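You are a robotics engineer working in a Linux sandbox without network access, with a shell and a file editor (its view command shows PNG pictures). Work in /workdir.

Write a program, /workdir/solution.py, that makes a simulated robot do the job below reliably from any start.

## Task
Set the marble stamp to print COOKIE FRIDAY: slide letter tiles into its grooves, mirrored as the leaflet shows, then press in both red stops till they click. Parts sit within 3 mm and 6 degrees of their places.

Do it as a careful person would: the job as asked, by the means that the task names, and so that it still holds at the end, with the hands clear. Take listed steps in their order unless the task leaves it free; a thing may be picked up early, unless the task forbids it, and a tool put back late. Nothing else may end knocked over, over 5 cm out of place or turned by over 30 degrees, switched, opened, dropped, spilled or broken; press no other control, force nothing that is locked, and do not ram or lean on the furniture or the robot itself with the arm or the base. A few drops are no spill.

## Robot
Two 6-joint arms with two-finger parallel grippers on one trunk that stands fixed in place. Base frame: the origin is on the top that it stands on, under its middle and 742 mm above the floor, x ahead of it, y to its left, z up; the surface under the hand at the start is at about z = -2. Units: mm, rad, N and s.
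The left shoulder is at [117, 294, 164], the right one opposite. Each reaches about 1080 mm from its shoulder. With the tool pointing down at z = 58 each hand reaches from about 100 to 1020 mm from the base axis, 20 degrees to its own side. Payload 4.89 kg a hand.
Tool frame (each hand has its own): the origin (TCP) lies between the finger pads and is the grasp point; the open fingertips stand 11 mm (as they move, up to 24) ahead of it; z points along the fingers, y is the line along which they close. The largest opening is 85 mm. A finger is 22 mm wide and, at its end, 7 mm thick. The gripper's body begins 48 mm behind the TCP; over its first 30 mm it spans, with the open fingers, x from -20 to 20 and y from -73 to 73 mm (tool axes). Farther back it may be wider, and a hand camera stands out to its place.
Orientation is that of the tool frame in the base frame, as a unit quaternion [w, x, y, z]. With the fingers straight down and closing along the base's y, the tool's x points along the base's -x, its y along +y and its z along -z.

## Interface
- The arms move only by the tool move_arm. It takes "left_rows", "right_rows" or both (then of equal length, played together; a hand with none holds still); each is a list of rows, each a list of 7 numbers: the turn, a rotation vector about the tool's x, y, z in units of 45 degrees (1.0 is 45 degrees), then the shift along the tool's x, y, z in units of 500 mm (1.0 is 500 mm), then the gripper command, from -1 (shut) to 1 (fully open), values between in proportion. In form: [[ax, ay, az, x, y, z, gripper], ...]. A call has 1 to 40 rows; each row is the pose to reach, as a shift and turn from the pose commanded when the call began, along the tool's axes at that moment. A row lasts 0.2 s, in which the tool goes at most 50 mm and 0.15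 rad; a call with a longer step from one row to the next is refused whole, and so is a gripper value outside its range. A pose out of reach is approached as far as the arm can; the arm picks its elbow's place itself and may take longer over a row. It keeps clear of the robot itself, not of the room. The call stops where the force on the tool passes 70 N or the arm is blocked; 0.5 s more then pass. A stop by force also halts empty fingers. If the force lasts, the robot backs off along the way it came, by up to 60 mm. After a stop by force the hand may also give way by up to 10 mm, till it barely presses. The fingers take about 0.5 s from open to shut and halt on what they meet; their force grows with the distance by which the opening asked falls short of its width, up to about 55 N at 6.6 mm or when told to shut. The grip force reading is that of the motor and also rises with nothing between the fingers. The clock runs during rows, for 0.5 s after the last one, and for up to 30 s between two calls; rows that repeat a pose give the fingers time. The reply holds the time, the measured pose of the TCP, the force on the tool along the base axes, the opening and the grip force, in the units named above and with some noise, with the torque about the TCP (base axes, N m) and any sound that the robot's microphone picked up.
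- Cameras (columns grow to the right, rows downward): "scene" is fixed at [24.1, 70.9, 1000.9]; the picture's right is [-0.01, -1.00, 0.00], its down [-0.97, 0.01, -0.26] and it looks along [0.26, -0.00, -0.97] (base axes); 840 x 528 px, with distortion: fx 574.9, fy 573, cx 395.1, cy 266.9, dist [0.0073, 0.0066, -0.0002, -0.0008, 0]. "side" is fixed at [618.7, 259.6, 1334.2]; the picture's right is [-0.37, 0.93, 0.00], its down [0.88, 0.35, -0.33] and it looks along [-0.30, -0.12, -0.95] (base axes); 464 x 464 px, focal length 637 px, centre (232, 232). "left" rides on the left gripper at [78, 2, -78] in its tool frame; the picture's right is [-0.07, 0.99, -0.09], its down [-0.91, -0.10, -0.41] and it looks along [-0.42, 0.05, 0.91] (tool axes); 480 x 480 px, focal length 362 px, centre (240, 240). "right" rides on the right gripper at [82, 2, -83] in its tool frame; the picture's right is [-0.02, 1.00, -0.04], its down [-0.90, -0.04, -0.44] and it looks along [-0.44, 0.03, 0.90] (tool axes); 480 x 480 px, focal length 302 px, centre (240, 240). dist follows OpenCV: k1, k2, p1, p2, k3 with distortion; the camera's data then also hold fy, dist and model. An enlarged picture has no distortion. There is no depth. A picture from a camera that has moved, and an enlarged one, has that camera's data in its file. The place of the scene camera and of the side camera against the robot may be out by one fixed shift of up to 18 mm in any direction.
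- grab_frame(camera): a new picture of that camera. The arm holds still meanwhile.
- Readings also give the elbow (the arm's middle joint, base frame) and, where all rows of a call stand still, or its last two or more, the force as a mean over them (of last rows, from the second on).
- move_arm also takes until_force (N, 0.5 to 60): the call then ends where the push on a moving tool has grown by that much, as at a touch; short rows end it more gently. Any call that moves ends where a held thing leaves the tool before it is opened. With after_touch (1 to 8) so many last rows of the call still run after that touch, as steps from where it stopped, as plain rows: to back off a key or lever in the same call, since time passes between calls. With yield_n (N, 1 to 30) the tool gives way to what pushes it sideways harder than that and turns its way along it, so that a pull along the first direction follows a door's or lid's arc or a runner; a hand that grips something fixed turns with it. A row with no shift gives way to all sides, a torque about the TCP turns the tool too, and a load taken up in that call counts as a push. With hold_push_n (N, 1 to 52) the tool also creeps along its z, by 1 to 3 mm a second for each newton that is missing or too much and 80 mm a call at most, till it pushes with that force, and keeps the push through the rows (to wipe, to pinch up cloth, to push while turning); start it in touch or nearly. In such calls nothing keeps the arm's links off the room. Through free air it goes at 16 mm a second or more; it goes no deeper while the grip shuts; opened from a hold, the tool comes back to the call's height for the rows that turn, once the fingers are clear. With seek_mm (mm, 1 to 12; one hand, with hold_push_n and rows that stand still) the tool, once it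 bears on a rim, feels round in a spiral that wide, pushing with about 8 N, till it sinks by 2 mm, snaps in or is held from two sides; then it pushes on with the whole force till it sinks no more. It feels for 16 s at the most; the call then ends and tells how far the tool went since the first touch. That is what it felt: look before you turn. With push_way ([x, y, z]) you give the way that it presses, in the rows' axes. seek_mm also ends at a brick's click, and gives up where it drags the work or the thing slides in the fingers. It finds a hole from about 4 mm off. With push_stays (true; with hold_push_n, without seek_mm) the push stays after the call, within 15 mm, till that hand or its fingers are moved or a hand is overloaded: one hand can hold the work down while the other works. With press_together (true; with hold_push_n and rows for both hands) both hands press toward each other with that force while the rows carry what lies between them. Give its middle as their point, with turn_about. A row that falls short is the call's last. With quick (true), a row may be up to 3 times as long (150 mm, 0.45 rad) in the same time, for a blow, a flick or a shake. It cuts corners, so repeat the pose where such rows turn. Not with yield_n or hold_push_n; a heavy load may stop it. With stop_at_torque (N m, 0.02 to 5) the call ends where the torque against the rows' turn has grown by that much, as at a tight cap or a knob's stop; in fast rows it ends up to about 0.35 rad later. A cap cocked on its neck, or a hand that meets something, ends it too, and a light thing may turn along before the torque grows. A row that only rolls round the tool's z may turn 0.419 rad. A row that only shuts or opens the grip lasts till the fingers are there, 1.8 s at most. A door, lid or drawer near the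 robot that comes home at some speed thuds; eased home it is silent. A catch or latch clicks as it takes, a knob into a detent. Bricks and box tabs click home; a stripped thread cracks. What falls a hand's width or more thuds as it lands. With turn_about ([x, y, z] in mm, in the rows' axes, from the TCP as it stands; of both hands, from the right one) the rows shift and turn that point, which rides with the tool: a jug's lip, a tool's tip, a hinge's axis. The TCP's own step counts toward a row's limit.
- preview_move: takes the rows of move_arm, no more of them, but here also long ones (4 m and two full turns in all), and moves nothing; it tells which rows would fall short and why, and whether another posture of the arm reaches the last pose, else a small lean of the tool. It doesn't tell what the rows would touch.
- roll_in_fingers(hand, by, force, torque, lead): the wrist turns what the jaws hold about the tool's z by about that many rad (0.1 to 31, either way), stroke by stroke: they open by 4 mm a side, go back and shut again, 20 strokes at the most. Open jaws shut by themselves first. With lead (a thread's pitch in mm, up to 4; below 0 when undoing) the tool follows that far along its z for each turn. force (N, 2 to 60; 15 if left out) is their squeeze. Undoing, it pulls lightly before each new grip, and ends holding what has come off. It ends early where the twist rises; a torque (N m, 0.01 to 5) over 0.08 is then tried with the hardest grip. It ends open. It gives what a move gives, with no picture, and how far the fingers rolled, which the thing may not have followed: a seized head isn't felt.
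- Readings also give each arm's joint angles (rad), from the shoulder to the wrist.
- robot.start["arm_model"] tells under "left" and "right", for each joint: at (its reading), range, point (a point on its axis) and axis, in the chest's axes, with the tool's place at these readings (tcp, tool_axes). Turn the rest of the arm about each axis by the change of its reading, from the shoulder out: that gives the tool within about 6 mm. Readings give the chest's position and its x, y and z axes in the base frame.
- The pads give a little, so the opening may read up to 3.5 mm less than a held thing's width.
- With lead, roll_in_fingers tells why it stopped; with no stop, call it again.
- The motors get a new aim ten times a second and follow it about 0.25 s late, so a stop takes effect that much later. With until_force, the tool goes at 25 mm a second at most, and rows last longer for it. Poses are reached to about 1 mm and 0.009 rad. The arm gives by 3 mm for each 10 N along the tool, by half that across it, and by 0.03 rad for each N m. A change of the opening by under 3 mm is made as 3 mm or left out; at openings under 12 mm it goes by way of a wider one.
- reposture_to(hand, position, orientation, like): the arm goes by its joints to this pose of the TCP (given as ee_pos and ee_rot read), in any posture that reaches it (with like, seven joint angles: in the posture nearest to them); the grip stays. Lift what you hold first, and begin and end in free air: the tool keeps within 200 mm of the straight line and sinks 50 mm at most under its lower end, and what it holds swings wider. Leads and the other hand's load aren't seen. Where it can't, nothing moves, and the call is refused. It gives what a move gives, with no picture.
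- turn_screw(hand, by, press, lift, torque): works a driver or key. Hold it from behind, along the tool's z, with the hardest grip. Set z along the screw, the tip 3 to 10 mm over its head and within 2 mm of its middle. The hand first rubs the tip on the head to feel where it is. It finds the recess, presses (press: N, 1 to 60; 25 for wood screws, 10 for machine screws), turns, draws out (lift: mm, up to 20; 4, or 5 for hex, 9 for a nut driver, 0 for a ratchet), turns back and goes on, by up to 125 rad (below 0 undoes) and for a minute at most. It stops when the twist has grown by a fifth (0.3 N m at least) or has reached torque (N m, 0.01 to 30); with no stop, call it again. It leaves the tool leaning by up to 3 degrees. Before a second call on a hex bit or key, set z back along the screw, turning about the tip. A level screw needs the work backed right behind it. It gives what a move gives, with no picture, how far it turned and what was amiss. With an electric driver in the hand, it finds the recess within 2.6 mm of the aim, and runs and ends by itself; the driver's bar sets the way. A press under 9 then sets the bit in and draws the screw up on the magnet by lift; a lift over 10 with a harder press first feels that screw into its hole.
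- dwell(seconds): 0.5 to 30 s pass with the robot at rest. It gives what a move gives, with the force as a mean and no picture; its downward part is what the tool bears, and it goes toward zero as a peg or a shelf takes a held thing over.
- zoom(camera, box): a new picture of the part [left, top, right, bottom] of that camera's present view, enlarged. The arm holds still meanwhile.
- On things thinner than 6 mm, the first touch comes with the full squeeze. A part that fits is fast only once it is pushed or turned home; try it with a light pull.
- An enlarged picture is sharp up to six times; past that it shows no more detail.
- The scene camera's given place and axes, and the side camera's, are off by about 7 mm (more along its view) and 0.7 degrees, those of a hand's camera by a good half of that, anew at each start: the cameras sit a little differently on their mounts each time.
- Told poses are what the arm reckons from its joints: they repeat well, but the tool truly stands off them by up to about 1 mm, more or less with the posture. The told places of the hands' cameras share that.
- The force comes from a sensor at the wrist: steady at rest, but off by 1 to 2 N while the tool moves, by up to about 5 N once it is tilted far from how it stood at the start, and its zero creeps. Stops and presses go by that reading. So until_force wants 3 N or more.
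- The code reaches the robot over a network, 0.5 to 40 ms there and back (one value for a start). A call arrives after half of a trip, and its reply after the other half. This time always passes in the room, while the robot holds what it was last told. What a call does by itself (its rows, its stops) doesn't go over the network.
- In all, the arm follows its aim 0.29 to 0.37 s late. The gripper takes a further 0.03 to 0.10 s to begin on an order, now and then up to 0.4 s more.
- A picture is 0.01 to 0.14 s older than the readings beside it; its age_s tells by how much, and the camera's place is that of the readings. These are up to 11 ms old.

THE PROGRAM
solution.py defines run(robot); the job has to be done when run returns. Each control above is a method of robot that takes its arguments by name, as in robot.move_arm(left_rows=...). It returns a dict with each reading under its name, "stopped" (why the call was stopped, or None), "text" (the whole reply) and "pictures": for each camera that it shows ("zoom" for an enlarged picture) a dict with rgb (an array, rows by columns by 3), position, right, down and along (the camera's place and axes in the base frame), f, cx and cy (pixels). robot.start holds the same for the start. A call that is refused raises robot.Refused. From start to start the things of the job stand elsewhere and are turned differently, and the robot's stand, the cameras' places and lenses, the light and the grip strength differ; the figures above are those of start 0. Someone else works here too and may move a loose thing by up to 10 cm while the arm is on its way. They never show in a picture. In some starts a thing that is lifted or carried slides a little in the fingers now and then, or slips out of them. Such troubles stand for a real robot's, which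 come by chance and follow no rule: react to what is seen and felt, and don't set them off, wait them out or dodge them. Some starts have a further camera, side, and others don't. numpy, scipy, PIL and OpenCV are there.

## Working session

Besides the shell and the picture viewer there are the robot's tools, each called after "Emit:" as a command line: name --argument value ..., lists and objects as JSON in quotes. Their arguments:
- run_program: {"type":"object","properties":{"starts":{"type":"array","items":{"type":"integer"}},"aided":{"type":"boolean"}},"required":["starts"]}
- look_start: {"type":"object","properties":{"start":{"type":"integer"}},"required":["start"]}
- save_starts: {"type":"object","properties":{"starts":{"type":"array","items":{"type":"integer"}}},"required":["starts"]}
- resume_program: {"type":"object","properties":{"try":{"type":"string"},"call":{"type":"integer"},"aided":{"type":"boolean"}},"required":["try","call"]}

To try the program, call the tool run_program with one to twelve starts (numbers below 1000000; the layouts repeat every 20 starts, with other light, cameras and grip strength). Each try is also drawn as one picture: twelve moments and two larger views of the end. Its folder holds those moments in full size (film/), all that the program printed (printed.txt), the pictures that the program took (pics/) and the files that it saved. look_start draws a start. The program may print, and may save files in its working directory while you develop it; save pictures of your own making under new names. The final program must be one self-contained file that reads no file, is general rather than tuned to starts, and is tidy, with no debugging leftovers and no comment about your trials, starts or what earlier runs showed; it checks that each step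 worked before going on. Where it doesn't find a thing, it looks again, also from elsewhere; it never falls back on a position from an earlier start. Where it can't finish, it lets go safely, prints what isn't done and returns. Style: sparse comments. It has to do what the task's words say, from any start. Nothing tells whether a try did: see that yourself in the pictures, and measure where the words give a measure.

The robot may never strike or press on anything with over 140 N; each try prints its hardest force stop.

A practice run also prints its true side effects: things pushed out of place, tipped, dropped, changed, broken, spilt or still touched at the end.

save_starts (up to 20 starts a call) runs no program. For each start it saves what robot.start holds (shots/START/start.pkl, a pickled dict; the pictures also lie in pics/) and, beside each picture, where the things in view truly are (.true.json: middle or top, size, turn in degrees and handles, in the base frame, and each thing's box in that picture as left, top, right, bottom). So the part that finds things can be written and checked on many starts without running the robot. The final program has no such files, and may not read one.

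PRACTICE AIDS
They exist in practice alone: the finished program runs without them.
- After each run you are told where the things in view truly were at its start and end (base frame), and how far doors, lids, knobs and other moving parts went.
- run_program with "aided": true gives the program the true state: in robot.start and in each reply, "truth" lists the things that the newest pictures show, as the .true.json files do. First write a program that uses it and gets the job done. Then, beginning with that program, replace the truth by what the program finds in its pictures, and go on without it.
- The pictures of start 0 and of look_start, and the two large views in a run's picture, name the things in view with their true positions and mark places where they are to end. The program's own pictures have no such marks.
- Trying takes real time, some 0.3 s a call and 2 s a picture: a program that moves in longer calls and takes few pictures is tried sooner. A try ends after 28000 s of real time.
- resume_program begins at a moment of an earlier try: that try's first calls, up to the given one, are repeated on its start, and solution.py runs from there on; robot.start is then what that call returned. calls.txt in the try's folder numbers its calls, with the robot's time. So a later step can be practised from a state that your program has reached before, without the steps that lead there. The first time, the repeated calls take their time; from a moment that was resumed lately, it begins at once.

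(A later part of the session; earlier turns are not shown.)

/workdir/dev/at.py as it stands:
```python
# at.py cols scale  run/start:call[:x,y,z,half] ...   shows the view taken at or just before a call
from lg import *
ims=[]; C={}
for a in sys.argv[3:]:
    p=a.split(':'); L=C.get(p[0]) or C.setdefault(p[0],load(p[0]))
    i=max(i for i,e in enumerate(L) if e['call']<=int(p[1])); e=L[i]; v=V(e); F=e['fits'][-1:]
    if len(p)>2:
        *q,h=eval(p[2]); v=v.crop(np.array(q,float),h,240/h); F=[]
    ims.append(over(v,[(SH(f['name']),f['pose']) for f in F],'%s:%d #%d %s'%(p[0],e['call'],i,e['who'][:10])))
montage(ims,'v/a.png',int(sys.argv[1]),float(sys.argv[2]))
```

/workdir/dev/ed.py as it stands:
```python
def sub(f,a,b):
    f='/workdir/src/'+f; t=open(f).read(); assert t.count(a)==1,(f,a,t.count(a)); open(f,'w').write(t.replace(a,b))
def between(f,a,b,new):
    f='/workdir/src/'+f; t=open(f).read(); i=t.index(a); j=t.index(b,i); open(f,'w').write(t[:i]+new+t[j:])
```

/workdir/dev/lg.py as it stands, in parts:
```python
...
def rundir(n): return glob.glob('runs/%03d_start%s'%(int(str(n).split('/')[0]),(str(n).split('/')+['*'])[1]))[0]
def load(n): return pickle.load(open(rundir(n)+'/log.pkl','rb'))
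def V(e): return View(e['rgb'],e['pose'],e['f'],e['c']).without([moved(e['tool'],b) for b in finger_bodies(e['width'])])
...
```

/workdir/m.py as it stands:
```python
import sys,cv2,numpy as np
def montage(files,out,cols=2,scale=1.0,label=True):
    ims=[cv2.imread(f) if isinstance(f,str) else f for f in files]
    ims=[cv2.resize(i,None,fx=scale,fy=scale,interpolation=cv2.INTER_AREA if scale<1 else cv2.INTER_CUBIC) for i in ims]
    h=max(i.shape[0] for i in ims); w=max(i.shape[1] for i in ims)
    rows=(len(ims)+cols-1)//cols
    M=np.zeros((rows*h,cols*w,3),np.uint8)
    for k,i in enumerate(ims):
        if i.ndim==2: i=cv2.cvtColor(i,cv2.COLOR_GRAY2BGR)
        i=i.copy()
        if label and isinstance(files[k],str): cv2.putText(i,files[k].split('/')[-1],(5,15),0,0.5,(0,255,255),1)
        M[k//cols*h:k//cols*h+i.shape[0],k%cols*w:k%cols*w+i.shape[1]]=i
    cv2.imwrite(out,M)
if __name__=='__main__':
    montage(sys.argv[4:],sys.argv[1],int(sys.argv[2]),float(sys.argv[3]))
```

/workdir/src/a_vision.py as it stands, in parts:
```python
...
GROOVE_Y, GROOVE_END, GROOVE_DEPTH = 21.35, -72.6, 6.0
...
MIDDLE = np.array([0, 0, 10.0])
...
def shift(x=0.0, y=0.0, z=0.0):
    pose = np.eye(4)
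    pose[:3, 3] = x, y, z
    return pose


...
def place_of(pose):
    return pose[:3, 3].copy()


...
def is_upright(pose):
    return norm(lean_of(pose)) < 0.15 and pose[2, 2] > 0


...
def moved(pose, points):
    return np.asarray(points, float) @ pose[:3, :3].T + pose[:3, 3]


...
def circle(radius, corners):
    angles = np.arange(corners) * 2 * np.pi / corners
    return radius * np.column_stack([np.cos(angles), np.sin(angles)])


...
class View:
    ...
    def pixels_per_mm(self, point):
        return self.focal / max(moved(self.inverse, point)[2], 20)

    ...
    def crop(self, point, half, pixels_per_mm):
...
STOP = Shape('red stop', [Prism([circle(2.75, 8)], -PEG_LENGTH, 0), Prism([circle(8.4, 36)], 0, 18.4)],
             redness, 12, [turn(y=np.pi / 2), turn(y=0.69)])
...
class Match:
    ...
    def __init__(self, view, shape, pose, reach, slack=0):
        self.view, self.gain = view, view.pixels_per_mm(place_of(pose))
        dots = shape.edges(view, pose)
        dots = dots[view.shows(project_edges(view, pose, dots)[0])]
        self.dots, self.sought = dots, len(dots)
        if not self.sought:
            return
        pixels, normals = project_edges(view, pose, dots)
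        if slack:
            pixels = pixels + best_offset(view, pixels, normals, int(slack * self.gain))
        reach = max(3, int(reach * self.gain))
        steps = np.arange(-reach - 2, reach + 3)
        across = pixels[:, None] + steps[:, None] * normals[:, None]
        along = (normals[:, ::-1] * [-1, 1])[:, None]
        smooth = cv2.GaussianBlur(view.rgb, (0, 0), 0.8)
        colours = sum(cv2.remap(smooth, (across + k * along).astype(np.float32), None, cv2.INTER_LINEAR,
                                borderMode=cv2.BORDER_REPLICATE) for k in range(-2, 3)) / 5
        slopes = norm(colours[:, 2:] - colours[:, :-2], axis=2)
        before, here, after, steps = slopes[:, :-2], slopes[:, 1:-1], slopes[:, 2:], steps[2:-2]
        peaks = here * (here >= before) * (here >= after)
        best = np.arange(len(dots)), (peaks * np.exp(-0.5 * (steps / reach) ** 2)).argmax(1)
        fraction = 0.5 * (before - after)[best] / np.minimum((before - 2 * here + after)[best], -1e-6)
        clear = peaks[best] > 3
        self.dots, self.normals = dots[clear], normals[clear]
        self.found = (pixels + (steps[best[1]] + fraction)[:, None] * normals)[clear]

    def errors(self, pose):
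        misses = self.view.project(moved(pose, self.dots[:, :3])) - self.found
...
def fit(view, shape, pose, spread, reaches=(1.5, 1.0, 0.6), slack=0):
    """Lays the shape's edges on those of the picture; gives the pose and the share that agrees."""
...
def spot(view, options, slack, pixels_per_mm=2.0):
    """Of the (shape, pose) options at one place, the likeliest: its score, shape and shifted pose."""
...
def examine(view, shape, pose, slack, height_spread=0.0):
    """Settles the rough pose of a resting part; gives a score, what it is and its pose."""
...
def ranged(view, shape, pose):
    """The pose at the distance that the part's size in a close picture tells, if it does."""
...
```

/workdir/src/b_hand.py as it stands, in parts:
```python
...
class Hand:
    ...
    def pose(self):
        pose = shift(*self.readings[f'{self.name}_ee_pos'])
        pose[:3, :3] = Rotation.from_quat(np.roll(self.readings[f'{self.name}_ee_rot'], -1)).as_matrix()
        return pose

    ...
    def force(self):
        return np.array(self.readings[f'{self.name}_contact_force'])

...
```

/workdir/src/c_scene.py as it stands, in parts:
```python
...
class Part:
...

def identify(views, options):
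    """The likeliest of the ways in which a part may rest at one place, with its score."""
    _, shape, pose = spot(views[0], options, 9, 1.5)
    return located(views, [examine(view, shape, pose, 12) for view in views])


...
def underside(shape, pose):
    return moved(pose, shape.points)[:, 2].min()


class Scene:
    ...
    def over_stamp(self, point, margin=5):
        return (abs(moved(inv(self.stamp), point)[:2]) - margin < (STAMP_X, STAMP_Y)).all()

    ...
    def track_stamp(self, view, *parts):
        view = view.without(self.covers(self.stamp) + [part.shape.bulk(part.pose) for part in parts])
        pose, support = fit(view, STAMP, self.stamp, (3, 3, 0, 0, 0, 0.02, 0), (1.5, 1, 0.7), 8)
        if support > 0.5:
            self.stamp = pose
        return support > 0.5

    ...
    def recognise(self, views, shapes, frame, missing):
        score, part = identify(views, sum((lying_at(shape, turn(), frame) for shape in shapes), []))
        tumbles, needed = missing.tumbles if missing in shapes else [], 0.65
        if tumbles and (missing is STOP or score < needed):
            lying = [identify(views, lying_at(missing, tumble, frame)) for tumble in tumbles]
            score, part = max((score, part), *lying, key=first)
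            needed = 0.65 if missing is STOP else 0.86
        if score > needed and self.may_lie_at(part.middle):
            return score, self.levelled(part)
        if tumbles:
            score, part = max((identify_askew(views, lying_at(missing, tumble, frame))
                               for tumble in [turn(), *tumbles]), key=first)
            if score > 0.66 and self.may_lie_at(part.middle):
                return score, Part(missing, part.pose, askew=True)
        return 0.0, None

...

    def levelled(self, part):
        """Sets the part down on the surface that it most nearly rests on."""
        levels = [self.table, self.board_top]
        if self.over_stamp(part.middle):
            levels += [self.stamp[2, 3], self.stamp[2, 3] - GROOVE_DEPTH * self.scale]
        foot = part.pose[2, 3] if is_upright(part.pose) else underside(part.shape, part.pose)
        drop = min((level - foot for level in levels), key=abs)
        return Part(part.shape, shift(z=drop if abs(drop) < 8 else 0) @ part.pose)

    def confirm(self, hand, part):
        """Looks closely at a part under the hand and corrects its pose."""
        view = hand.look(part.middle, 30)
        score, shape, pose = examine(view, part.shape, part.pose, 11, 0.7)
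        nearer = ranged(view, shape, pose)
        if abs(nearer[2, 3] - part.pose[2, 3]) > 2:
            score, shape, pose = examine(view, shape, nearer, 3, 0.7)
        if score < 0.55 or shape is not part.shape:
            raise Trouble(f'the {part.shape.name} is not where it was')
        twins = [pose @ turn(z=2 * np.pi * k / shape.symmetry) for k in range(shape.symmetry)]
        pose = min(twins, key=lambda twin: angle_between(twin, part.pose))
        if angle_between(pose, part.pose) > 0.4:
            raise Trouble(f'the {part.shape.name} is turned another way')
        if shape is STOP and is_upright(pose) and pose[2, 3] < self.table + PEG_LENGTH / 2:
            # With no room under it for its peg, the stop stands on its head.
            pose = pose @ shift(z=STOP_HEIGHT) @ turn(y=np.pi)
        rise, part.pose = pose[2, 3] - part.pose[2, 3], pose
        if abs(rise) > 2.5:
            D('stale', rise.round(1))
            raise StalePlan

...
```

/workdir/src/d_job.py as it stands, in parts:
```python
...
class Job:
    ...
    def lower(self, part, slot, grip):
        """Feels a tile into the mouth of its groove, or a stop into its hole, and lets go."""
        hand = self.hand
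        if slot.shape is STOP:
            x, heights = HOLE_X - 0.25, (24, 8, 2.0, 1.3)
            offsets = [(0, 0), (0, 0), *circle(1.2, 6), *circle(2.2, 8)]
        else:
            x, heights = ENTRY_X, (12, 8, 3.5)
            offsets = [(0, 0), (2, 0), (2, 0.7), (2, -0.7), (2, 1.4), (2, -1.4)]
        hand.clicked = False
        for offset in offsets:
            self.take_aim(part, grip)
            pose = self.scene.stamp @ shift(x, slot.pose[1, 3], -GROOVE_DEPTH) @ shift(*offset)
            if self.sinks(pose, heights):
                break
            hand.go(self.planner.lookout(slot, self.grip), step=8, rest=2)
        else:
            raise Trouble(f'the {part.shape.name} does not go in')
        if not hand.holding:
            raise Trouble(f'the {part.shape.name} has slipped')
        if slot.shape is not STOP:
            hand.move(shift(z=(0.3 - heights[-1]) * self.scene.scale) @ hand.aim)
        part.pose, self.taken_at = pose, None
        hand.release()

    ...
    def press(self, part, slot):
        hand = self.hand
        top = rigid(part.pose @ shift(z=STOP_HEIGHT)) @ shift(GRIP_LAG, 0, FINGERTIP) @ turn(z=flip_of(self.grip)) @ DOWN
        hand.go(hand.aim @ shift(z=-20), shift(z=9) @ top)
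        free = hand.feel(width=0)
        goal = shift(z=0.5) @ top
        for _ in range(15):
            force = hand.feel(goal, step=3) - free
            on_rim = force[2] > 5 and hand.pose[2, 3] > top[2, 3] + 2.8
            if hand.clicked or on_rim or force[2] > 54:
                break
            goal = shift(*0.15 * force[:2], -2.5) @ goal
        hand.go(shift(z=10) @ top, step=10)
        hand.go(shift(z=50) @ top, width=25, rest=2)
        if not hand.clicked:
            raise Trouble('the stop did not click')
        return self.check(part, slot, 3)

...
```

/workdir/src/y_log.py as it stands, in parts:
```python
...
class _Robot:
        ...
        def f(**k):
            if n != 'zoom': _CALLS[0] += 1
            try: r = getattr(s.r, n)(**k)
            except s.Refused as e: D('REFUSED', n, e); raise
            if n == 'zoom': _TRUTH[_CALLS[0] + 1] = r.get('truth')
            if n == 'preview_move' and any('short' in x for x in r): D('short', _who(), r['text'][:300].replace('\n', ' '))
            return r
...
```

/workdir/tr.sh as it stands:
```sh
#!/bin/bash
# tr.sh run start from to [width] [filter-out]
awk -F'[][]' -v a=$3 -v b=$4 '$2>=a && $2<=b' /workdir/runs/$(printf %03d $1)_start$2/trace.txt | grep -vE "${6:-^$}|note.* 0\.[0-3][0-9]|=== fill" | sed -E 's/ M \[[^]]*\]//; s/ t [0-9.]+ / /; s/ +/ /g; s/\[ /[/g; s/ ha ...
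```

```bash
cd /workdir && ./tr.sh 25 125 575 622 130 "from_above|park|fold|short|note.* 0.00|fit .*(find_stamp|confirm)|draw_back|hover<|let_go|clearing|_carry" | head -22; echo; ./tr.sh 25 125 644 930 110 "mv|short|note.*( 0.00|tile)|fit |clearing|seat " 
```

```text
[590] note [262. 101. 0.] 0.88 red stop [261.2 98.3 -0.2] 0.0 
[591] plan seatings left cost 0.2 [4.2 0. 33.6] True lean 0.00
[594] exam confirm<hover red stop 0.68 [257.34 99.25 -9.4 ] yaw 3.03 s 0.9570 lean [0. 0.]
[594] stale 18.5
[595] plan removals left cost 4.8 [0. 0. -10.5] True lean 0.00
[598] exam confirm<hover red stop 0.69 [258.4 99.32 9.21] yaw -176.85 s 0.9570 lean [-0. 0.]
[599] mv l take<advance [258.4 99.3 19.2] e [0.17 0.53 0.14] [-0. -0. 5.] F [-0.1, -0.5, 0.3] w 22.0 
[600] mv l close<take [258.4 99.3 19.2] e [0.17 0.53 0.04] [0. 0. -5.] F [0.4, -0.4, 0.2] w 15.9 
[601] mv l set_down<advance [170. 4.3 34.4] e [-0.23 0.47 -0.03] [2. 0. 0.] F [0.0, -0.5, 0.2] w 15.9 
[602] mv l set_down<advance [170. 4.3 8.4] e [-0.26 0.97 -10.93] [2. 0. 0.] F [-0.5, -0.7, 0.9] w 15.9 stopped in row 11 (left han
[603] mv l release<set_down [170. 3.3 19.3] e [0. -0. 0.] [-0. -0. -0.] F [-0.4, -0.4, 0.4] w 23.2 
[610] note [174. 3. 0.] 0.90 red stop [171.9 2.8 -0.2] 0.0 
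[611] plan seatings left cost 0.2 [4.2 0. 33.6] True lean 0.00
[614] exam confirm<hover red stop 0.88 [169.82 3.06 -8.71] yaw 31.43 s 0.9570 lean [0. 0.]
[614] exam confirm<hover red stop 0.87 [170.63 3.53 -7.32] yaw 29.55 s 0.9570 lean [0. 0.]
[615] mv l take<advance [174.1 5.5 24.8] e [-0.06 0.09 -0.35] [-1. 2. 2.] F [0.0, -0.1, 0.7] w 22.4 
[616] mv l close<take [174.1 5.5 24.8] e [-0.02 0.22 -0.15] [-1. 2. 2.] F [0.2, -0.2, 0.8] w 15.6 
[619] fit 106 take_aim<lower red stop sup 0.96 d [0.1 0.08 0.12] [0. -0. 0.] -> [338.2 -17. 49.5] -96.5
[620] fit 107 track_stamp<take_aim stamp sup 0.84 d [-0.44 -0.69 0. ] [0. 0. -0.1] -> [321. 22.3 26.6] -96.6
[621] mv l sinks<lower [336.3 -23.2 60.6] e [-0.27 0.5 0.36] [-1. -1. -2.] F [0.1, -0.8, 0.0] w 15.6 
[622] mv l sinks<lower [336.7 -23.6 54.8] e [-0.28 -0.13 -0.48] [-0. -2. -2.] F [0.0, -0.6, 0.3] w 15.6 

[657] note [336. -45. 34.] 0.92 red stop [333.6 -45.2 28.9] 90.0 
[658] plan removals right cost 4.8 [-20.5 0. 10. ] False lean 0.00
[662] exam confirm<hover red stop 0.76 [340.59 -37.83 28.49] yaw -130.00 s 0.9570 lean [66.5 -60.6]
[663] TROUBLE take<advance the fingers do not get round the red stop
[679] note [336. -45. 34.] 0.93 red stop [334.3 -45.4 28.9] 90.0 
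[680] plan removals right cost 5.4 [-20.5 0. 3.7] True lean 0.00
[683] exam confirm<hover red stop 0.93 [339.86 -39.76 28.77] yaw -130.00 s 0.9570 lean [67. -60.1]
[697] note [170. -18. 0.] 0.91 red stop [170.1 -19.8 -1.7] 90.0 
[700] plan seatings left cost 0.0 [15.8 0. 33.2] True lean 1.05
[703] exam confirm<hover red stop 0.85 [167.62 -10.39 -2.35] yaw 44.16 s 0.9570 lean [87.4 21.4]
[757] exam misfit<check red stop 0.91 [336.09 -21.15 20.86] yaw -98.51 s 0.9570 lean [0. 0.]
[757] exam misfit<check red stop 0.91 [336.09 -21.15 20.86] yaw -98.51 s 0.9570 lean [0. 0.]
[760] plan seatings right cost 0.2 [4.2 0. 33.6] True lean 0.00
[763] exam confirm<hover red stop 0.94 [307.24 -314.67 3.05] yaw -74.73 s 0.9570 lean [0. 0.]
[763] exam confirm<hover red stop 0.96 [307.02 -313.4 0.66] yaw -74.01 s 0.9570 lean [0. 0.]
[763] stale -3.2
[764] plan seatings right cost 0.2 [4.2 0. 33.6] True lean 0.00
[767] exam confirm<hover red stop 0.95 [306.97 -313.01 0.74] yaw -72.33 s 0.9570 lean [0. 0.]
[772] TROUBLE _carry<advance sabotage 12/18 at [289. -67. 81.]
[788] note [293. -102. 0.] 0.88 red stop [294. -102.8 -0.2] 0.0 
[789] plan seatings right cost 0.2 [4.2 0. 33.6] True lean 0.00
[792] exam confirm<hover red stop 0.72 [293.65 -105.68 -8.83] yaw 105.68 s 0.9570 lean [0. 0.]
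[792] exam confirm<hover red stop 0.71 [293.45 -104.82 -7.44] yaw 103.49 s 0.9570 lean [0. 0.]
[792] stale 20.5
[793] plan removals right cost 4.8 [0. 0. -10.5] True lean 0.00
[796] exam confirm<hover red stop 0.71 [293.44 -104.54 10.31] yaw -76.49 s 0.9570 lean [-0. -0.]
[810] note [171. 4. 0.] 0.90 red stop [170.4 3.6 -0.2] 0.0 
[811] plan seatings left cost 0.2 [4.2 0. 33.6] True lean 0.00
[814] exam confirm<hover red stop 0.88 [167.96 3.75 -8.84] yaw 31.16 s 0.9570 lean [0. 0.]
[814] exam confirm<hover red stop 0.87 [168.82 4.24 -7.48] yaw 31.64 s 0.9570 lean [0. 0.]
[814] stale 20.5
[815] plan removals left cost 4.8 [0. 0. -10.5] True lean 0.00
[818] exam confirm<hover red stop 0.86 [169.02 4.32 10.38] yaw -153.18 s 0.9570 lean [-0. 0.]
[832] note [170. -19. 0.] 0.89 red stop [171.1 -20.3 -0.2] 0.0 
[833] plan seatings right cost 0.2 [4.2 0. 33.6] True lean 0.00
[836] exam confirm<hover red stop 0.88 [169.5 -20.97 -8.99] yaw 13.88 s 0.9570 lean [0. 0.]
[836] stale 19.0
[845] plan tippings right cost 0.0 [0. 23.2 -5.8] True lean 1.05
[848] exam confirm<hover red stop 0.61 [171.96 -24.23 10.26] yaw -169.44 s 0.9570 lean [-0. 0.]
[848] exam confirm<hover red stop 0.60 [171.67 -23.24 11.88] yaw -175.11 s 0.9570 lean [-0. 0.]
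[848] stale 2.7
[849] plan tippings right cost 0.0 [0. 23.2 -5.8] True lean 1.05
[852] exam confirm<hover red stop 0.50 [171.64 -22.65 11.71] yaw -174.60 s 0.9570 lean [-0. 0.]
[852] TROUBLE confirm<hover the red stop is not where it was
[870] note [173. -23. 0.] 0.90 red stop [171.3 -22.1 -0.2] 0.0 
[873] plan removals right cost 4.8 [0. 0. 30.5] True lean 0.00
[890] note [168. -45. 0.] 0.89 red stop [169.8 -46.5 -0.2] 0.0 
[891] plan seatings right cost 0.2 [4.2 0. 33.6] True lean 0.00
[894] exam confirm<hover red stop 0.89 [168.29 -47.71 -8.82] yaw 30.00 s 0.9570 lean [0. 0.]
[894] exam confirm<hover red stop 0.88 [169.09 -47.25 -7.34] yaw 29.36 s 0.9570 lean [0. 0.]
[912] exam misfit<check red stop 0.88 [296.05 -16.78 20.86] yaw -93.66 s 0.9570 lean [0. 0.]
[912] exam misfit<check red stop 0.88 [296.05 -16.78 20.86] yaw -93.66 s 0.9570 lean [0. 0.]
[917] exam misfit<inspect tile E 0.84 [347.91 79.21 20.86] yaw -96.83 s 0.9570 lean [0. 0.]
[917] exam misfit<inspect tile E 0.84 [347.91 79.21 20.86] yaw -96.83 s 0.9570 lean [0. 0.]
[917] exam misfit<inspect tile I 0.91 [346.16 62.77 20.86] yaw -96.98 s 0.9570 lean [0. 0.]
[917] exam misfit<inspect tile I 0.91 [346.16 62.77 20.86] yaw -96.98 s 0.9570 lean [0. 0.]
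[917] exam misfit<inspect tile K 0.84 [343.83 46.62 20.86] yaw -97.09 s 0.9570 lean [0. 0.]
[917] exam misfit<inspect tile K 0.84 [343.83 46.62 20.86] yaw -97.09 s 0.9570 lean [0. 0.]
[917] exam misfit<inspect tile O 0.90 [342.27 30.11 20.86] yaw -96.23 s 0.9570 lean [0. 0.]
[917] exam misfit<inspect tile O 0.90 [342.27 30.11 20.86] yaw -96.23 s 0.9570 lean [0. 0.]
[917] exam misfit<inspect tile O 0.90 [340.06 13.67 20.86] yaw -96.82 s 0.9570 lean [0. 0.]
[917] exam misfit<inspect tile O 0.90 [340.06 13.67 20.86] yaw -96.82 s 0.9570 lean [0. 0.]
[917] exam misfit<inspect tile C 0.89 [338.54 -2.83 20.86] yaw -97.48 s 0.9570 lean [0. 0.]
[917] exam misfit<inspect tile C 0.89 [338.54 -2.83 20.86] yaw -97.48 s 0.9570 lean [0. 0.]
[917] exam misfit<inspect tile Y 0.93 [307.34 84.06 20.86] yaw -96.52 s 0.9570 lean [0. 0.]
[917] exam misfit<inspect tile Y 0.93 [307.34 84.06 20.86] yaw -96.52 s 0.9570 lean [0. 0.]
[917] exam misfit<inspect tile A 0.92 [305.73 67.71 20.86] yaw -97.06 s 0.9570 lean [0. 0.]
[917] exam misfit<inspect tile A 0.92 [305.73 67.71 20.86] yaw -96.95 s 0.9570 lean [0. 0.]
[917] exam misfit<inspect tile D 0.89 [303.6 51.35 20.86] yaw -97.35 s 0.9570 lean [0. 0.]
[917] exam misfit<inspect tile D 0.90 [303.6 51.36 20.86] yaw -97.23 s 0.9570 lean [0. 0.]
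[917] exam misfit<inspect tile I 0.49 [303.05 34.81 20.86] yaw -97.53 s 0.9570 lean [0. 0.]
[917] exam misfit<inspect tile I 0.49 [303.05 34.81 20.86] yaw -97.53 s 0.9570 lean [0. 0.]
[917] exam misfit<inspect tile R 0.89 [299.85 18.56 20.86] yaw -96.68 s 0.9570 lean [0. 0.]
[917] exam misfit<inspect tile R 0.89 [299.85 18.56 20.86] yaw -96.68 s 0.9570 lean [0. 0.]
[917] exam misfit<inspect tile F 0.87 [297.75 2.14 20.86] yaw -96.57 s 0.9570 lean [0. 0.]
[917] exam misfit<inspect tile F 0.87 [297.75 2.14 20.86] yaw -96.57 s 0.9570 lean [0. 0.]
[917] exam misfit<inspect red stop 0.89 [336.12 -20.59 20.86] yaw -96.91 s 0.9570 lean [0. 0.]
[917] exam misfit<inspect red stop 0.89 [336.12 -20.59 20.86] yaw -96.91 s 0.9570 lean [0. 0.]
[917] exam misfit<inspect red stop 0.89 [295.62 -15.66 20.86] yaw -97.06 s 0.9570 lean [0. 0.]
[917] exam misfit<inspect red stop 0.89 [295.62 -15.66 20.86] yaw -97.06 s 0.9570 lean [0. 0.]
[922] exam misfit<inspect tile I 0.90 [301.56 35.25 20.86] yaw -97.58 s 0.9570 lean [0. 0.]
[922] exam misfit<inspect tile I 0.90 [301.56 35.25 20.86] yaw -97.58 s 0.9570 lean [0. 0.]
```

```bash
cd /workdir && python3 dev/at.py 4 0.7 25/125:594 25/125:614 25/125:619 25/125:662 25/125:814 25/125:848 25/125:890:170,-46,0,30 25/125:894
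```

```text
(no output)
```

View /workdir/v/a.png

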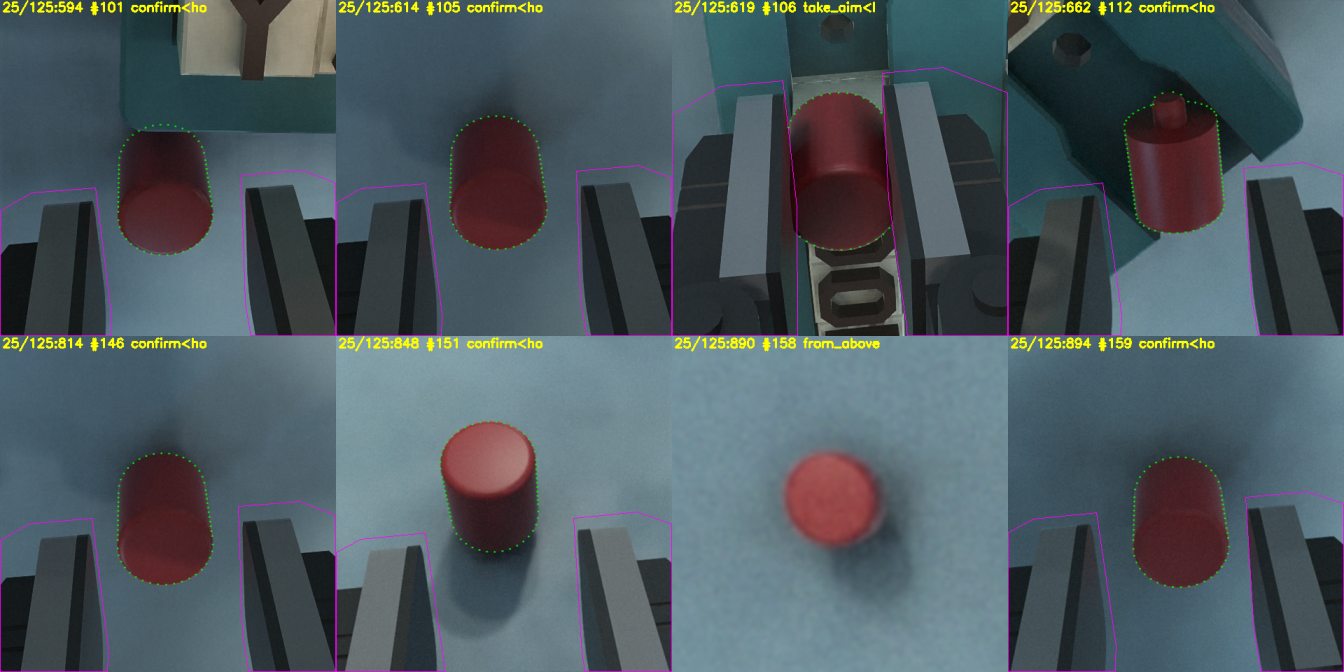

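```bash
cd /workdir && cat > dev/t17.py <<'E'
from lg import *
for d in sorted(glob.glob('runs/02[015]*')):
    L=pickle.load(open(d+'/log.pkl','rb')); R={'s':[],'t':[]}
    for i,e in enumerate(L):
        F=[f for f in e['fits'] if 'ranged' in f['who']][:3]
        if F and is_upright(F[0]['pose']):
            b=max(F,key=lambda f:f['support'])
            if b['support']>.7: R['s' if 'stop' in b['name'] else 't'].append(b['pose'][2,3]-e['fits'][0]['start'][2,3])
    print(d[6:].replace('_start','/'),'tiles %.1f+-%.1f max %.1f'%(np.mean(R['t']),np.std(R['t']),np.abs(R['t']).max()),np.round(R['s'],1)[:8]) if R['t'] else 0
for d in sorted(glob.glob('runs/01[2-9]*')+glob.glob('runs/02[2-5]*')):
    try: L=pickle.load(open(d+'/log.pkl','rb'))
    except Exception: continue
    o=[]
    for i,e in enumerate(L):
        for t in e.get('truth') or []:
            if 'stop' in t['name'] and t.get('tilt',0)>120: o.append('%d%s'%(e['call'],e['who'][0]))
    if o: print(d,o[:14])
E
sed -n 1,30p dev/mkpairs.py | cut -c1-200; OMP_NUM_THREADS=1 python3 dev/t17.py
```

```text
from lg import *
import os
os.makedirs('v/pairs',exist_ok=True)
slots=[(l,shift(GROOVE_END+(k+.5)*PITCH,y,-GROOVE_DEPTH)) for w,y in zip(WORDS,(GROOVE_Y,-GROOVE_Y)) for k,l in enumerate(w[::-1])]+[('stop',shift(HOLE_X,y,-GROOVE_DEPTH)) for y in (GROOVE_Y,-GROOVE_Y
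for d in sorted(sum((glob.glob('runs/%s*'%a) for a in sys.argv[1:]),[])):
    if not os.path.exists(d+'/log.pkl'): continue
    L=pickle.load(open(d+'/log.pkl','rb')); stamp=None; boards=[]; first=None; n=0; sig=set(); home=[]
    for i,e in enumerate(L):
        for f in e['fits']:
            if f['name']=='stamp' and f['support']>.55: stamp=f['pose']
        if 'find_boards' in e['who']:
            b=brown_square(V(e),e['point'],BOARD_SIDE*scale_of(stamp))
            if b is not None: boards.append(b)
        if 'survey' in e['who'] and e.get('truth'):
            if first is None or first[0]!=i-1 or norm(first[1]['point']-e['point'])>1e-6: first=(i,e); continue
            a=first[1]; first=None
            T=[t for t in a['truth']+e['truth'] if 'tile' in t['name'] or 'stop' in t['name']]
            T=list({tuple(t['centre']):t for t in T}.values())
            near=[t for t in T if norm(np.array(t['centre'][:2])-e['point'][:2])<e['half']-15]
            seated=[(l,p) for l,p in slots if any(norm(moved(stamp@p,MIDDLE)[:2]-t['centre'][:2])<4 and t['tilt']<5 for t in T)]
            bt=moved(stamp,(0,0,-STAMP_HEIGHT))[2]+BOARD_HEIGHT*scale_of(stamp)
            odd=[t for t in near if (t['tilt']>5 or abs(t['centre'][2]-bt-9)>5) and all(norm(moved(stamp@p,MIDDLE)[:2]-t['centre'][:2])>4 for l,p in seated)]
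            s=(tuple((e['point']/40).round()),tuple(tuple(np.round(np.array(t['centre'])/5)) for t in odd))
            if s in sig: continue
            sig.add(s); n+=1
            pickle.dump(dict(views=[{k:x[k] for k in('rgb','pose','f','c','tool','width')} for x in (a,e)],point=e['point'],half=e['half']-15,stamp=stamp,boards=list(boards),seated=seated,truth=T,odd=
    print(d,n,end='; ')
20/16 tiles 0.8+-0.3 max 1.2 [-0.2 -0.3]
20/17 tiles 0.6+-0.2 max 0.9 [-0.5 -1. ]
20/18 tiles 0.0+-0.3 max 0.6 [-0.7 -0.8  4.7 -0. ]
20/4 tiles 1.0+-0.2 max 1.3 [-0.5  0.4]
20/5 tiles -0.1+-0.2 max 0.4 [-0.9 -2.5]
20/7 tiles 0.4+-0.2 max 0.8 [-0.7 -2.4]
21/100 tiles 0.3+-0.6 max 1.4 [-0.8 -0.5]
21/101 tiles 0.7+-0.2 max 1.1 [-1.1 -0.6]
21/102 tiles 1.1+-0.5 max 1.9 [-0.4 -0.9]
21/103 tiles 0.4+-0.3 max 0.9 [-0.4 -0.5]
21/106 tiles 0.6+-0.1 max 0.9 [-1.1 -0.4]
21/108 tiles 0.7+-0.2 max 1.2 []
21/109 tiles 0.7+-0.5 max 1.5 [-0.8 -0.1]
21/110 tiles 0.7+-0.2 max 1.0 [-0.5 -1.7]
21/115 tiles 0.7+-0.6 max 1.7 [ 0.4 -0.7]
21/119 tiles 0.9+-0.3 max 1.3 [-0.5 -0. ]
25/124 tiles 1.2+-0.5 max 1.9 [-0.8  2.9  9.   0.5]
25/125 tiles -0.3+-0.2 max 0.8 [-1.2  1.5  2.4 -3.2  0.2  2.3  2.1  1.7]
25/127 tiles 0.4+-0.3 max 1.0 [-0.6 -1.4]
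25/131 tiles 1.1+-0.3 max 1.6 [ 0.2  4.4  4.2 -0.1  0. ]
```

```bash
cd /workdir && ./tr.sh 25 124 728 870 120 "from_above|park|fold|short|note.*( 0.00|tile)|fit .*(find_stamp|confirm)|draw_back|hover<|let_go|lower<advance|take_aim<lower red|clearing|set_down" | awk '/sinks/{n++; if(n==2||n==3&&$0!~/ 8[34]\./)print; next} /track_stamp/{n=0; next} {print}' | head -40; python3 dev/at.py 4 0.7 25/124:716 25/124:717:283,-8,29,25 25/124:722  25/124:798
```

```text
[731] mv r sinks<lower [279.2 -17.6 63.2] e [-0.78 -0.63 -0.96] [0. 1. 4.] F [-0.4, -1.2, 5.4] w 15.8 
[737] mv r sinks<lower [279.8 -17.3 63. ] e [-0.17 -0.28 -1.26] [-1. 1. 2.] F [-0.2, -0.8, 4.5] w 15.8 
[743] mv r sinks<lower [281.2 -15.9 63. ] e [-0.56 0.12 -1.14] [2. -8. -1.] F [-0.9, -1.4, 3.8] w 15.8 
[744] mv r sinks<lower [281.2 -15.9 62.3] e [-0.72 0.02 -1.69] [2. -8. -1.] F [-1.5, -3.1, 6.2] w 15.8 
[750] mv r sinks<lower [281.3 -13.4 63.1] e [-0.7 0.14 -0.94] [2. -7. -1.] F [-1.0, -1.0, 3.7] w 15.8 
[751] mv r sinks<lower [281.3 -13.4 62.4] e [-0.84 0.14 -1.49] [3. -8. -1.] F [-1.7, -1.8, 6.4] w 15.8 
[757] mv r sinks<lower [279.9 -11.2 63.1] e [-1.54 -0.65 -3.99] [3. 2. -3.] F [-1.1, -3.2, 10.9] w 15.8 
[763] mv r sinks<lower [280. -11.6 63.2] e [-0.97 -0.18 -3.67] [0. -8. -4.] F [-2.3, -2.9, 11.5] w 15.8 
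[769] mv r sinks<lower [281. -13.2 63.1] e [-0.4 0.31 -3.89] [-1. -9. -4.] F [-1.7, -1.8, 11.7] w 15.8 
[775] mv r sinks<lower [282. -13.1 63.2] e [-1.56 -0.17 -3.35] [0. -8. -4.] F [-2.4, -1.9, 11.7] w 15.8 
[781] mv r sinks<lower [283.3 -11.3 63.2] e [-0.28 0.03 -0.99] [-5. 3. 1.] F [0.5, 0.2, 3.3] w 15.8 
[782] mv r sinks<lower [283.3 -11.3 62.5] e [-0.43 0.03 -1.55] [-5. 3. -2.] F [-0.3, -0.7, 6.3] w 15.8 
[788] mv r sinks<lower [284.7 -8.9 63.1] e [0.01 -0.43 -0.93] [-1. -6. -0.] F [-1.2, -0.3, 4.4] w 15.8 
[789] mv r sinks<lower [284.7 -8.9 62.4] e [-0.15 -0.53 -1.49] [-1. -6. -0.] F [-1.1, -1.4, 5.9] w 15.8 
[795] mv r sinks<lower [285.2 -6.2 63.1] e [-0.67 -0.57 -2.71] [-0. -7. 4.] F [-1.8, -2.1, 8.2] w 15.5 
[799] TROUBLE take_aim<lower the stamp has moved
[819] note [283. -18. 41.] 0.96 red stop [282.7 -19.4 42.5] 90.0 
[820] plan removals right cost 4.9 [-20.3 0. 10. ] False lean 0.00
[823] exam confirm<hover red stop 0.88 [282.1 -6.22 41.83] yaw -85.00 s 0.9643 lean [89.8 5.7]
[823] exam confirm<hover red stop 0.93 [281.75 -10.43 36.02] yaw -85.00 s 0.9643 lean [89.4 10.7]
[823] stale -6.5
[824] plan removals right cost 4.9 [-20.3 0. 10. ] False lean 0.00
[827] exam confirm<hover red stop 0.93 [281.77 -10.7 36.08] yaw -85.00 s 0.9643 lean [89.4 10.8]
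[828] mv r take<advance [282.9 -20.3 55.7] e [-0.25 0.14 -2.22] [4. -1. -0.] F [-0.4, 0.0, 1.8] w 22.3 stopped in row 8 
[829] mv r take<advance [283.1 -20.5 58.4] e [-0. -0. 0.4] [0. 0. -0.] F [-0.8, 0.0, 1.3] w 22.3 
[830] mv r close<take [283.1 -20.5 58.4] e [-0.01 0.1 0.2 ] [-3. -0. 0.] F [-0.5, -0.2, 0.2] w 15.5 
[831] mv r loosen<take [283.1 -20.5 68.4] e [0.09 0.11 0.3 ] [-3. -0. 1.] F [-0.5, -0.8, -0.3] w 15.5 
[841] note [150. 2. 8.] 0.96 red stop [150.6 1.3 5.9] 90.0 
[844] plan seatings left cost 0.0 [15.7 0. 33. ] True lean 1.05
[847] exam confirm<hover red stop 0.94 [148.03 12.43 5.09] yaw 39.20 s 0.9643 lean [87.9 19.3]
[848] mv l take<advance [154.9 -18.7 20.2] e [0.07 -0.86 0.15] [-1. -0. 3.] F [4.7, 0.4, -1.6] w 22.3 
[849] mv l close<take [154.9 -18.7 20.2] e [0.07 -0.86 0.15] [-1. -0. 3.] F [4.7, 0.4, -0.9] w 15.5 
[850] mv l carry<_carry [289.7 -5.3 89.4] e [0.46 0.67 -0.74] [5. 2. 5.] F [2.6, 0.1, -1.6] w 15.5 
[854] mv l sinks<lower [288.8 -8.5 61.3] e [-0.81 1.13 -2.43] [0. -2. -0.] F [1.3, 0.8, 4.9] w 15.5 
[855] mv l sinks<lower [287.7 -8.5 82.5] e [0.07 1.39 -0.15] [-0. 1. -2.] F [2.0, 0.4, -1.9] w 15.5 
[860] mv l sinks<lower [287.2 -8.4 64.7] e [0.34 0.55 0.04] [1. 2. -1.] F [2.3, -0.1, -1.4] w 15.5 
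[861] mv l sinks<lower [287.2 -8.4 64. ] e [-0.05 0.55 -0.63] [1. 2. -1.] F [2.3, -0.1, -1.6] w 15.5 
[862] mv l release<lower [287.2 -8.4 64. ] e [0. 0.55 -0.54] [1. 2. -1.] F [2.4, -0.3, -1.3] w 22.0 
[863] mv l press<advance [289.3 2.4 80. ] e [0.17 -0.04 -0.26] [1. -2. -0.] F [0.5, -0.3, -0.2] w 22.0 
[864] mv l press<advance [289.3 2.3 80.1] e [0.23 -0.04 -0.2 ] [1. -1. -0.] F [0.4, -0.2, -0.1] w 0.0 
```

View /workdir/v/a.png

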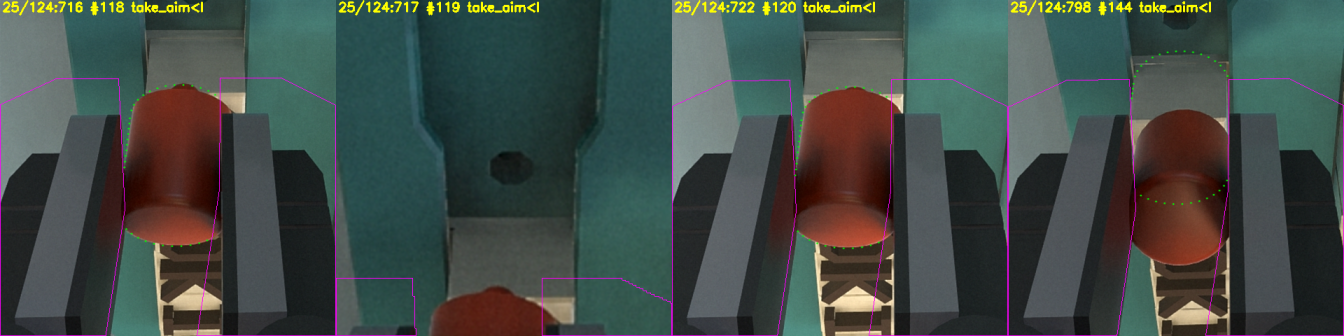

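```bash
cd /workdir && cat > dev/e1.py <<'E'
from ed import sub, between
sub('a_vision.py','''        clear = peaks[best] > 3
''','''        clear = peaks[best] > 3
        if shape is STOP:
            beside = colours[best[0][:, None], best[1][:, None] + (0, 4)]
            clear &= (beside[..., 0] > 1.35 * beside[..., 1:].max(2)).any(1)
''')
between('c_scene.py','''        levels = [self.table, self.board_top]''','''    def confirm(self, hand, part):''','''        levels, holes = [self.table, self.board_top], [self.board_top]
        if self.over_stamp(part.middle):
            holes.append(self.stamp[2, 3] - GROOVE_DEPTH * self.scale)
            levels += [self.stamp[2, 3], holes[-1]]
        drops = [level - underside(part.shape, part.pose) for level in levels]
        if part.shape is STOP and is_upright(part.pose):
            drops += [level - part.pose[2, 3] for level in holes]
        drop = min(drops, key=abs)
        return Part(part.shape, shift(z=drop if abs(drop) < reach else 0) @ part.pose)

''')
sub('c_scene.py','def levelled(self, part):','def levelled(self, part, reach):')
sub('c_scene.py','return score, self.levelled(part)','return score, self.levelled(part, 8)')
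sub('c_scene.py','nearer = ranged(view, shape, pose)','nearer = self.levelled(Part(shape, ranged(view, shape, pose)), 4).pose')
sub('c_scene.py','examine(view, shape, nearer, 3, 0.7)','examine(view, shape, nearer, 5, 0.7)')
between('c_scene.py','''        if shape is STOP and is_upright(pose) and pose[2, 3] <''','''        rise, part.pose =''','')
sub('c_scene.py','''        if support > 0.5:
            self.stamp = pose
        return support > 0.5''','''        if support > 0.43:
            self.stamp = pose
        return self.stamp is pose and support > 0''')
sub('c_scene.py','''        if support > 0.43:
            self.stamp = pose
        return self.stamp is pose and support > 0''','''        if support < 0.43:
            return False
        self.stamp = pose
        return True''')
sub('d_job.py','''            on_rim = force[2] > 5 and hand.pose[2, 3] > top[2, 3] + 2.8
            if hand.clicked or on_rim or force[2] > 54:''','''            height = hand.pose[2, 3] - top[2, 3]
            if hand.clicked or height < -4 or force[2] > (5 if height > 2.8 else 54):''')
sub('d_job.py','offsets = [(0, 0), (0, 0), *circle(1.2, 6), *circle(2.2, 8)]','offsets = [(0, 0), (0, 0), *circle(1.0, 4), (2, 0), (-2, 0)]')
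E
python3 dev/e1.py; grep -n "0.2, 2.6" src/a_vision.py; cat > dev/t15.py <<'E'
from lg import *
R=[]
for d in sorted(glob.glob('runs/02[0145]*')):
    try: L=pickle.load(open(d+'/log.pkl','rb'))
    except Exception: continue
    for i,e in enumerate(L):
        F=[f for f in e['fits'] if 'stop' in f['name'] and ('take_aim' in f['who'] or 'confirm' in f['who'][:8] or 'misfit' in f['who'] or 'identify' in f['who'] and f['support']>.6)]
        o=[]
        for f in F:
            ex=f['start']; m=moved(ex,MIDDLE); v=V(e); v=v.crop(m,26,10) if 'take_aim' in f['who'] else v.crop(m,22,np.clip(v.pixels_per_mm(m),4,10))
            p,s=fit(v,STOP,ex,*f['args'][0],**f['args'][1]); o.append((f['support'],s,norm(place_of(p)-place_of(f['pose'])))); R.append((f['who'][:4],*o[-1]))
        if o and 'take_aim' in F[0]['who'] and max(x[0]-x[1] for x in o)>.12: print(d[6:].replace('_start','/'),i,*np.round(o,2))
for k in set(r[0] for r in R):
    a=np.array([r[1:] for r in R if r[0]==k]); print(k,len(a),a.mean(0).round(2),np.percentile(a[:,0]-a[:,1],(50,90,98)).round(2))
E
OMP_NUM_THREADS=1 python3 dev/t15.py
```

```text
301:                       [Prism([rectangle(8.7, 12.2)], 0.2, 2.6), Prism([rectangle(8.65, 9.25)], 2.6, 17.2),
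20/16 80 [0.68 0.5  0.02]
20/17 67 [0.96 0.82 0.03]
20/18 77 [0.69 0.48 0.05]
20/4 68 [0.96 0.82 0.03]
20/7 69 [0.9  0.67 0.06]
20/7 73 [0.75 0.81 0.02] [0.93 0.72 0.02] [0.4  0.   0.49] [0.47 0.   4.17]
21/100 74 [0.76 0.62 0.03]
21/100 78 [0.94 0.81 0.05]
21/101 72 [0.97 0.83 0.02]
21/101 76 [0.88 0.73 0.02]
21/103 81 [0.9  0.76 0.07]
21/103 85 [1.   0.61 0.03]
21/106 74 [1.   0.85 0.02]
21/109 102 [0.93 0.86 0.03] [0.89 0.7  0.04] [0.55 0.   1.6 ] [0.45 0.   4.48]
21/110 67 [0.86 0.72 0.02]
21/115 75 [0.96 0.7  0.06] [0.65 0.36 0.17] [0.41 0.46 1.58] [0.36 0.   5.96]
21/115 79 [0.93 0.7  0.03]
21/119 78 [1.   0.81 0.06]
24/103 247 [1.   0.73 0.09]
24/103 249 [0.97 0.81 0.04]
24/103 259 [1.   0.73 0.07]
24/103 268 [0.93 0.54 0.03]
24/103 270 [0.97 0.61 0.02]
25/124 104 [0.53 0.6  0.03] [0.62 0.55 0.09] [0.71 0.32 0.39] [0.68 0.32 0.37]
25/124 118 [0.71 0.52 0.49]
25/124 120 [0.82 0.53 0.35]
25/124 122 [0.83 0.62 0.39]
25/124 124 [0.85 0.55 0.22]
25/124 126 [0.76 0.62 0.19]
25/124 128 [0.85 0.71 0.15]
25/124 130 [0.85 0.69 0.12]
25/124 132 [0.85 0.67 0.17]
25/124 134 [0.82 0.7  0.18]
25/124 136 [0.78 0.58 0.24]
25/124 138 [0.82 0.62 0.07]
25/124 140 [0.82 0.7  0.06]
25/124 144 [0.19 0.   0.99] [0.36 0.   2.89] [0.68 0.   2.24] [0.52 0.   0.97]
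25/124 156 [0.59 0.66 0.06] [0.77 0.71 0.03] [0.59 0.24 0.15] [0.43 0.   1.4 ]
25/124 158 [0.24 0.28 0.8 ] [0.68 0.23 0.87] [0.56 0.25 0.77] [0.43 0.   2.9 ]
25/125 106 [0.96 0.78 0.06]
25/125 121 [1.   0.   0.75]
25/125 123 [0.87 0.   0.62]
25/125 125 [0.94 0.41 0.23]
25/125 127 [0.94 0.   0.53]
25/125 129 [0.94 0.42 0.1 ]
25/125 131 [0.97 0.41 0.17]
25/125 133 [1.   0.   0.61]
25/125 160 [0.87 0.44 0.08] [0.93 0.58 0.29] [0.5  0.39 2.24] [0.34 0.   1.35]
25/127 108 [0.94 0.72 0.06]
25/127 120 [0.84 0.63 0.08]
25/131 141 [0.94 0.65 0.07]
25/131 153 [0.97 0.7  0.13]
iden 232 [0.74 0.72 0.01] [0.   0.06 0.26]
take 91 [0.79 0.54 0.49] [0.19 0.52 0.95]
misf 154 [0.91 0.68 0.03] [0.23 0.32 0.35]
conf 101 [0.94 0.78 0.18] [0.02 0.57 0.62]
```

```bash
cd /workdir && cat > dev/e1.py <<'E'
from ed import sub, between
between('a_vision.py','''        if shape is STOP:
            beside =''','''        self.dots, self.normals =''','')
E
python3 dev/e1.py; cat > dev/t15.py <<'E'
from lg import *
R=[]
for d in sorted(glob.glob('runs/02[0145]*')):
    try: L=pickle.load(open(d+'/log.pkl','rb'))
    except Exception: continue
    for i,e in enumerate(L):
        F=[f for f in e['fits'] if 'stop' in f['name'] and ('take_aim' in f['who'] or 'ranged' in f['who'])]
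        if not F: continue
        v=V(e); o=[(f['support'],spot(v,[(STOP,f['pose'])],0)[0],f['pose'][2,3]-F[0]['start'][2,3]) for f in F]
        a=np.argmax([x[0] for x in o]); b=np.argmax([x[0]+2*x[1] for x in o]); R.append((F[0]['who'][:4],o[b][1]))
        if abs(o[a][2]-o[b][2])>1 or o[b][1]<.75 or (d[-3:],i)==('124',111): print(d[6:].replace('_start','/'),i,F[0]['who'][:4],*np.round(o,2))
for k in set(r[0] for r in R): print(k,np.percentile([r[1] for r in R if r[0]==k],(2,10,50)).round(2))
E
OMP_NUM_THREADS=1 python3 dev/t15.py
```

```text
20/7 73 take [0.75 0.72 0.41] [0.93 0.72 2.09] [ 0.4   0.63 -2.87] [ 0.47  0.63 -2.94]
21/115 75 take [0.96 0.7  0.29] [0.65 0.69 2.04] [0.41 0.7  0.73] [ 0.36  0.67 -0.84]
24/103 245 rang [0.96 0.68 3.45] [0.93 0.68 3.29] [0.96 0.68 3.57]
24/103 246 rang [ 0.96  0.7  -0.11] [ 0.96  0.7  -0.18] [0.96 0.7  0.2 ]
25/124 104 take [0.53 0.89 0.27] [0.62 0.89 0.81] [ 0.71  0.75 -3.97] [ 0.68  0.75 -4.  ]
25/124 111 rang [ 0.7   0.95 -0.05] [ 0.71  0.96 -0.26] [0.79 0.87 8.99]
25/124 144 take [0.19 0.67 0.45] [0.36 0.75 2.88] [ 0.68  0.4  -4.98] [ 0.52  0.33 -7.36]
25/125 101 rang [0.91 0.68 1.32] [0.93 0.68 1.17] [0.91 0.68 1.44]
25/125 102 rang [0.97 0.68 1.11] [0.97 0.68 1.  ] [0.97 0.68 1.29]
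25/125 121 take [ 1.    0.72 -0.24]
25/125 123 take [ 0.87  0.71 -0.17]
25/125 125 take [ 0.94  0.72 -0.11]
25/125 127 take [ 0.94  0.72 -0.06]
25/125 129 take [ 0.94  0.71 -0.14]
25/125 131 take [ 0.97  0.72 -0.27]
25/125 133 take [ 1.    0.72 -0.19]
25/125 142 rang [1.   0.71 1.34] [1.   0.71 1.27] [1.   0.71 1.41]
25/125 143 rang [ 1.    0.71 -0.45] [ 1.    0.71 -0.54] [ 1.    0.71 -0.37]
25/125 151 rang [1.   0.6  1.62] [1.   0.6  1.55] [1.  0.6 1.7]
25/125 152 rang [ 1.    0.5  -0.03] [ 1.   0.5 -0.1] [1.   0.5  0.04]
25/125 160 take [0.87 0.68 0.31] [0.93 0.67 1.78] [ 0.5   0.58 -3.87] [ 0.34  0.57 -5.4 ]
take [0.7  0.72 0.83]
rang [0.65 0.79 0.95]
```

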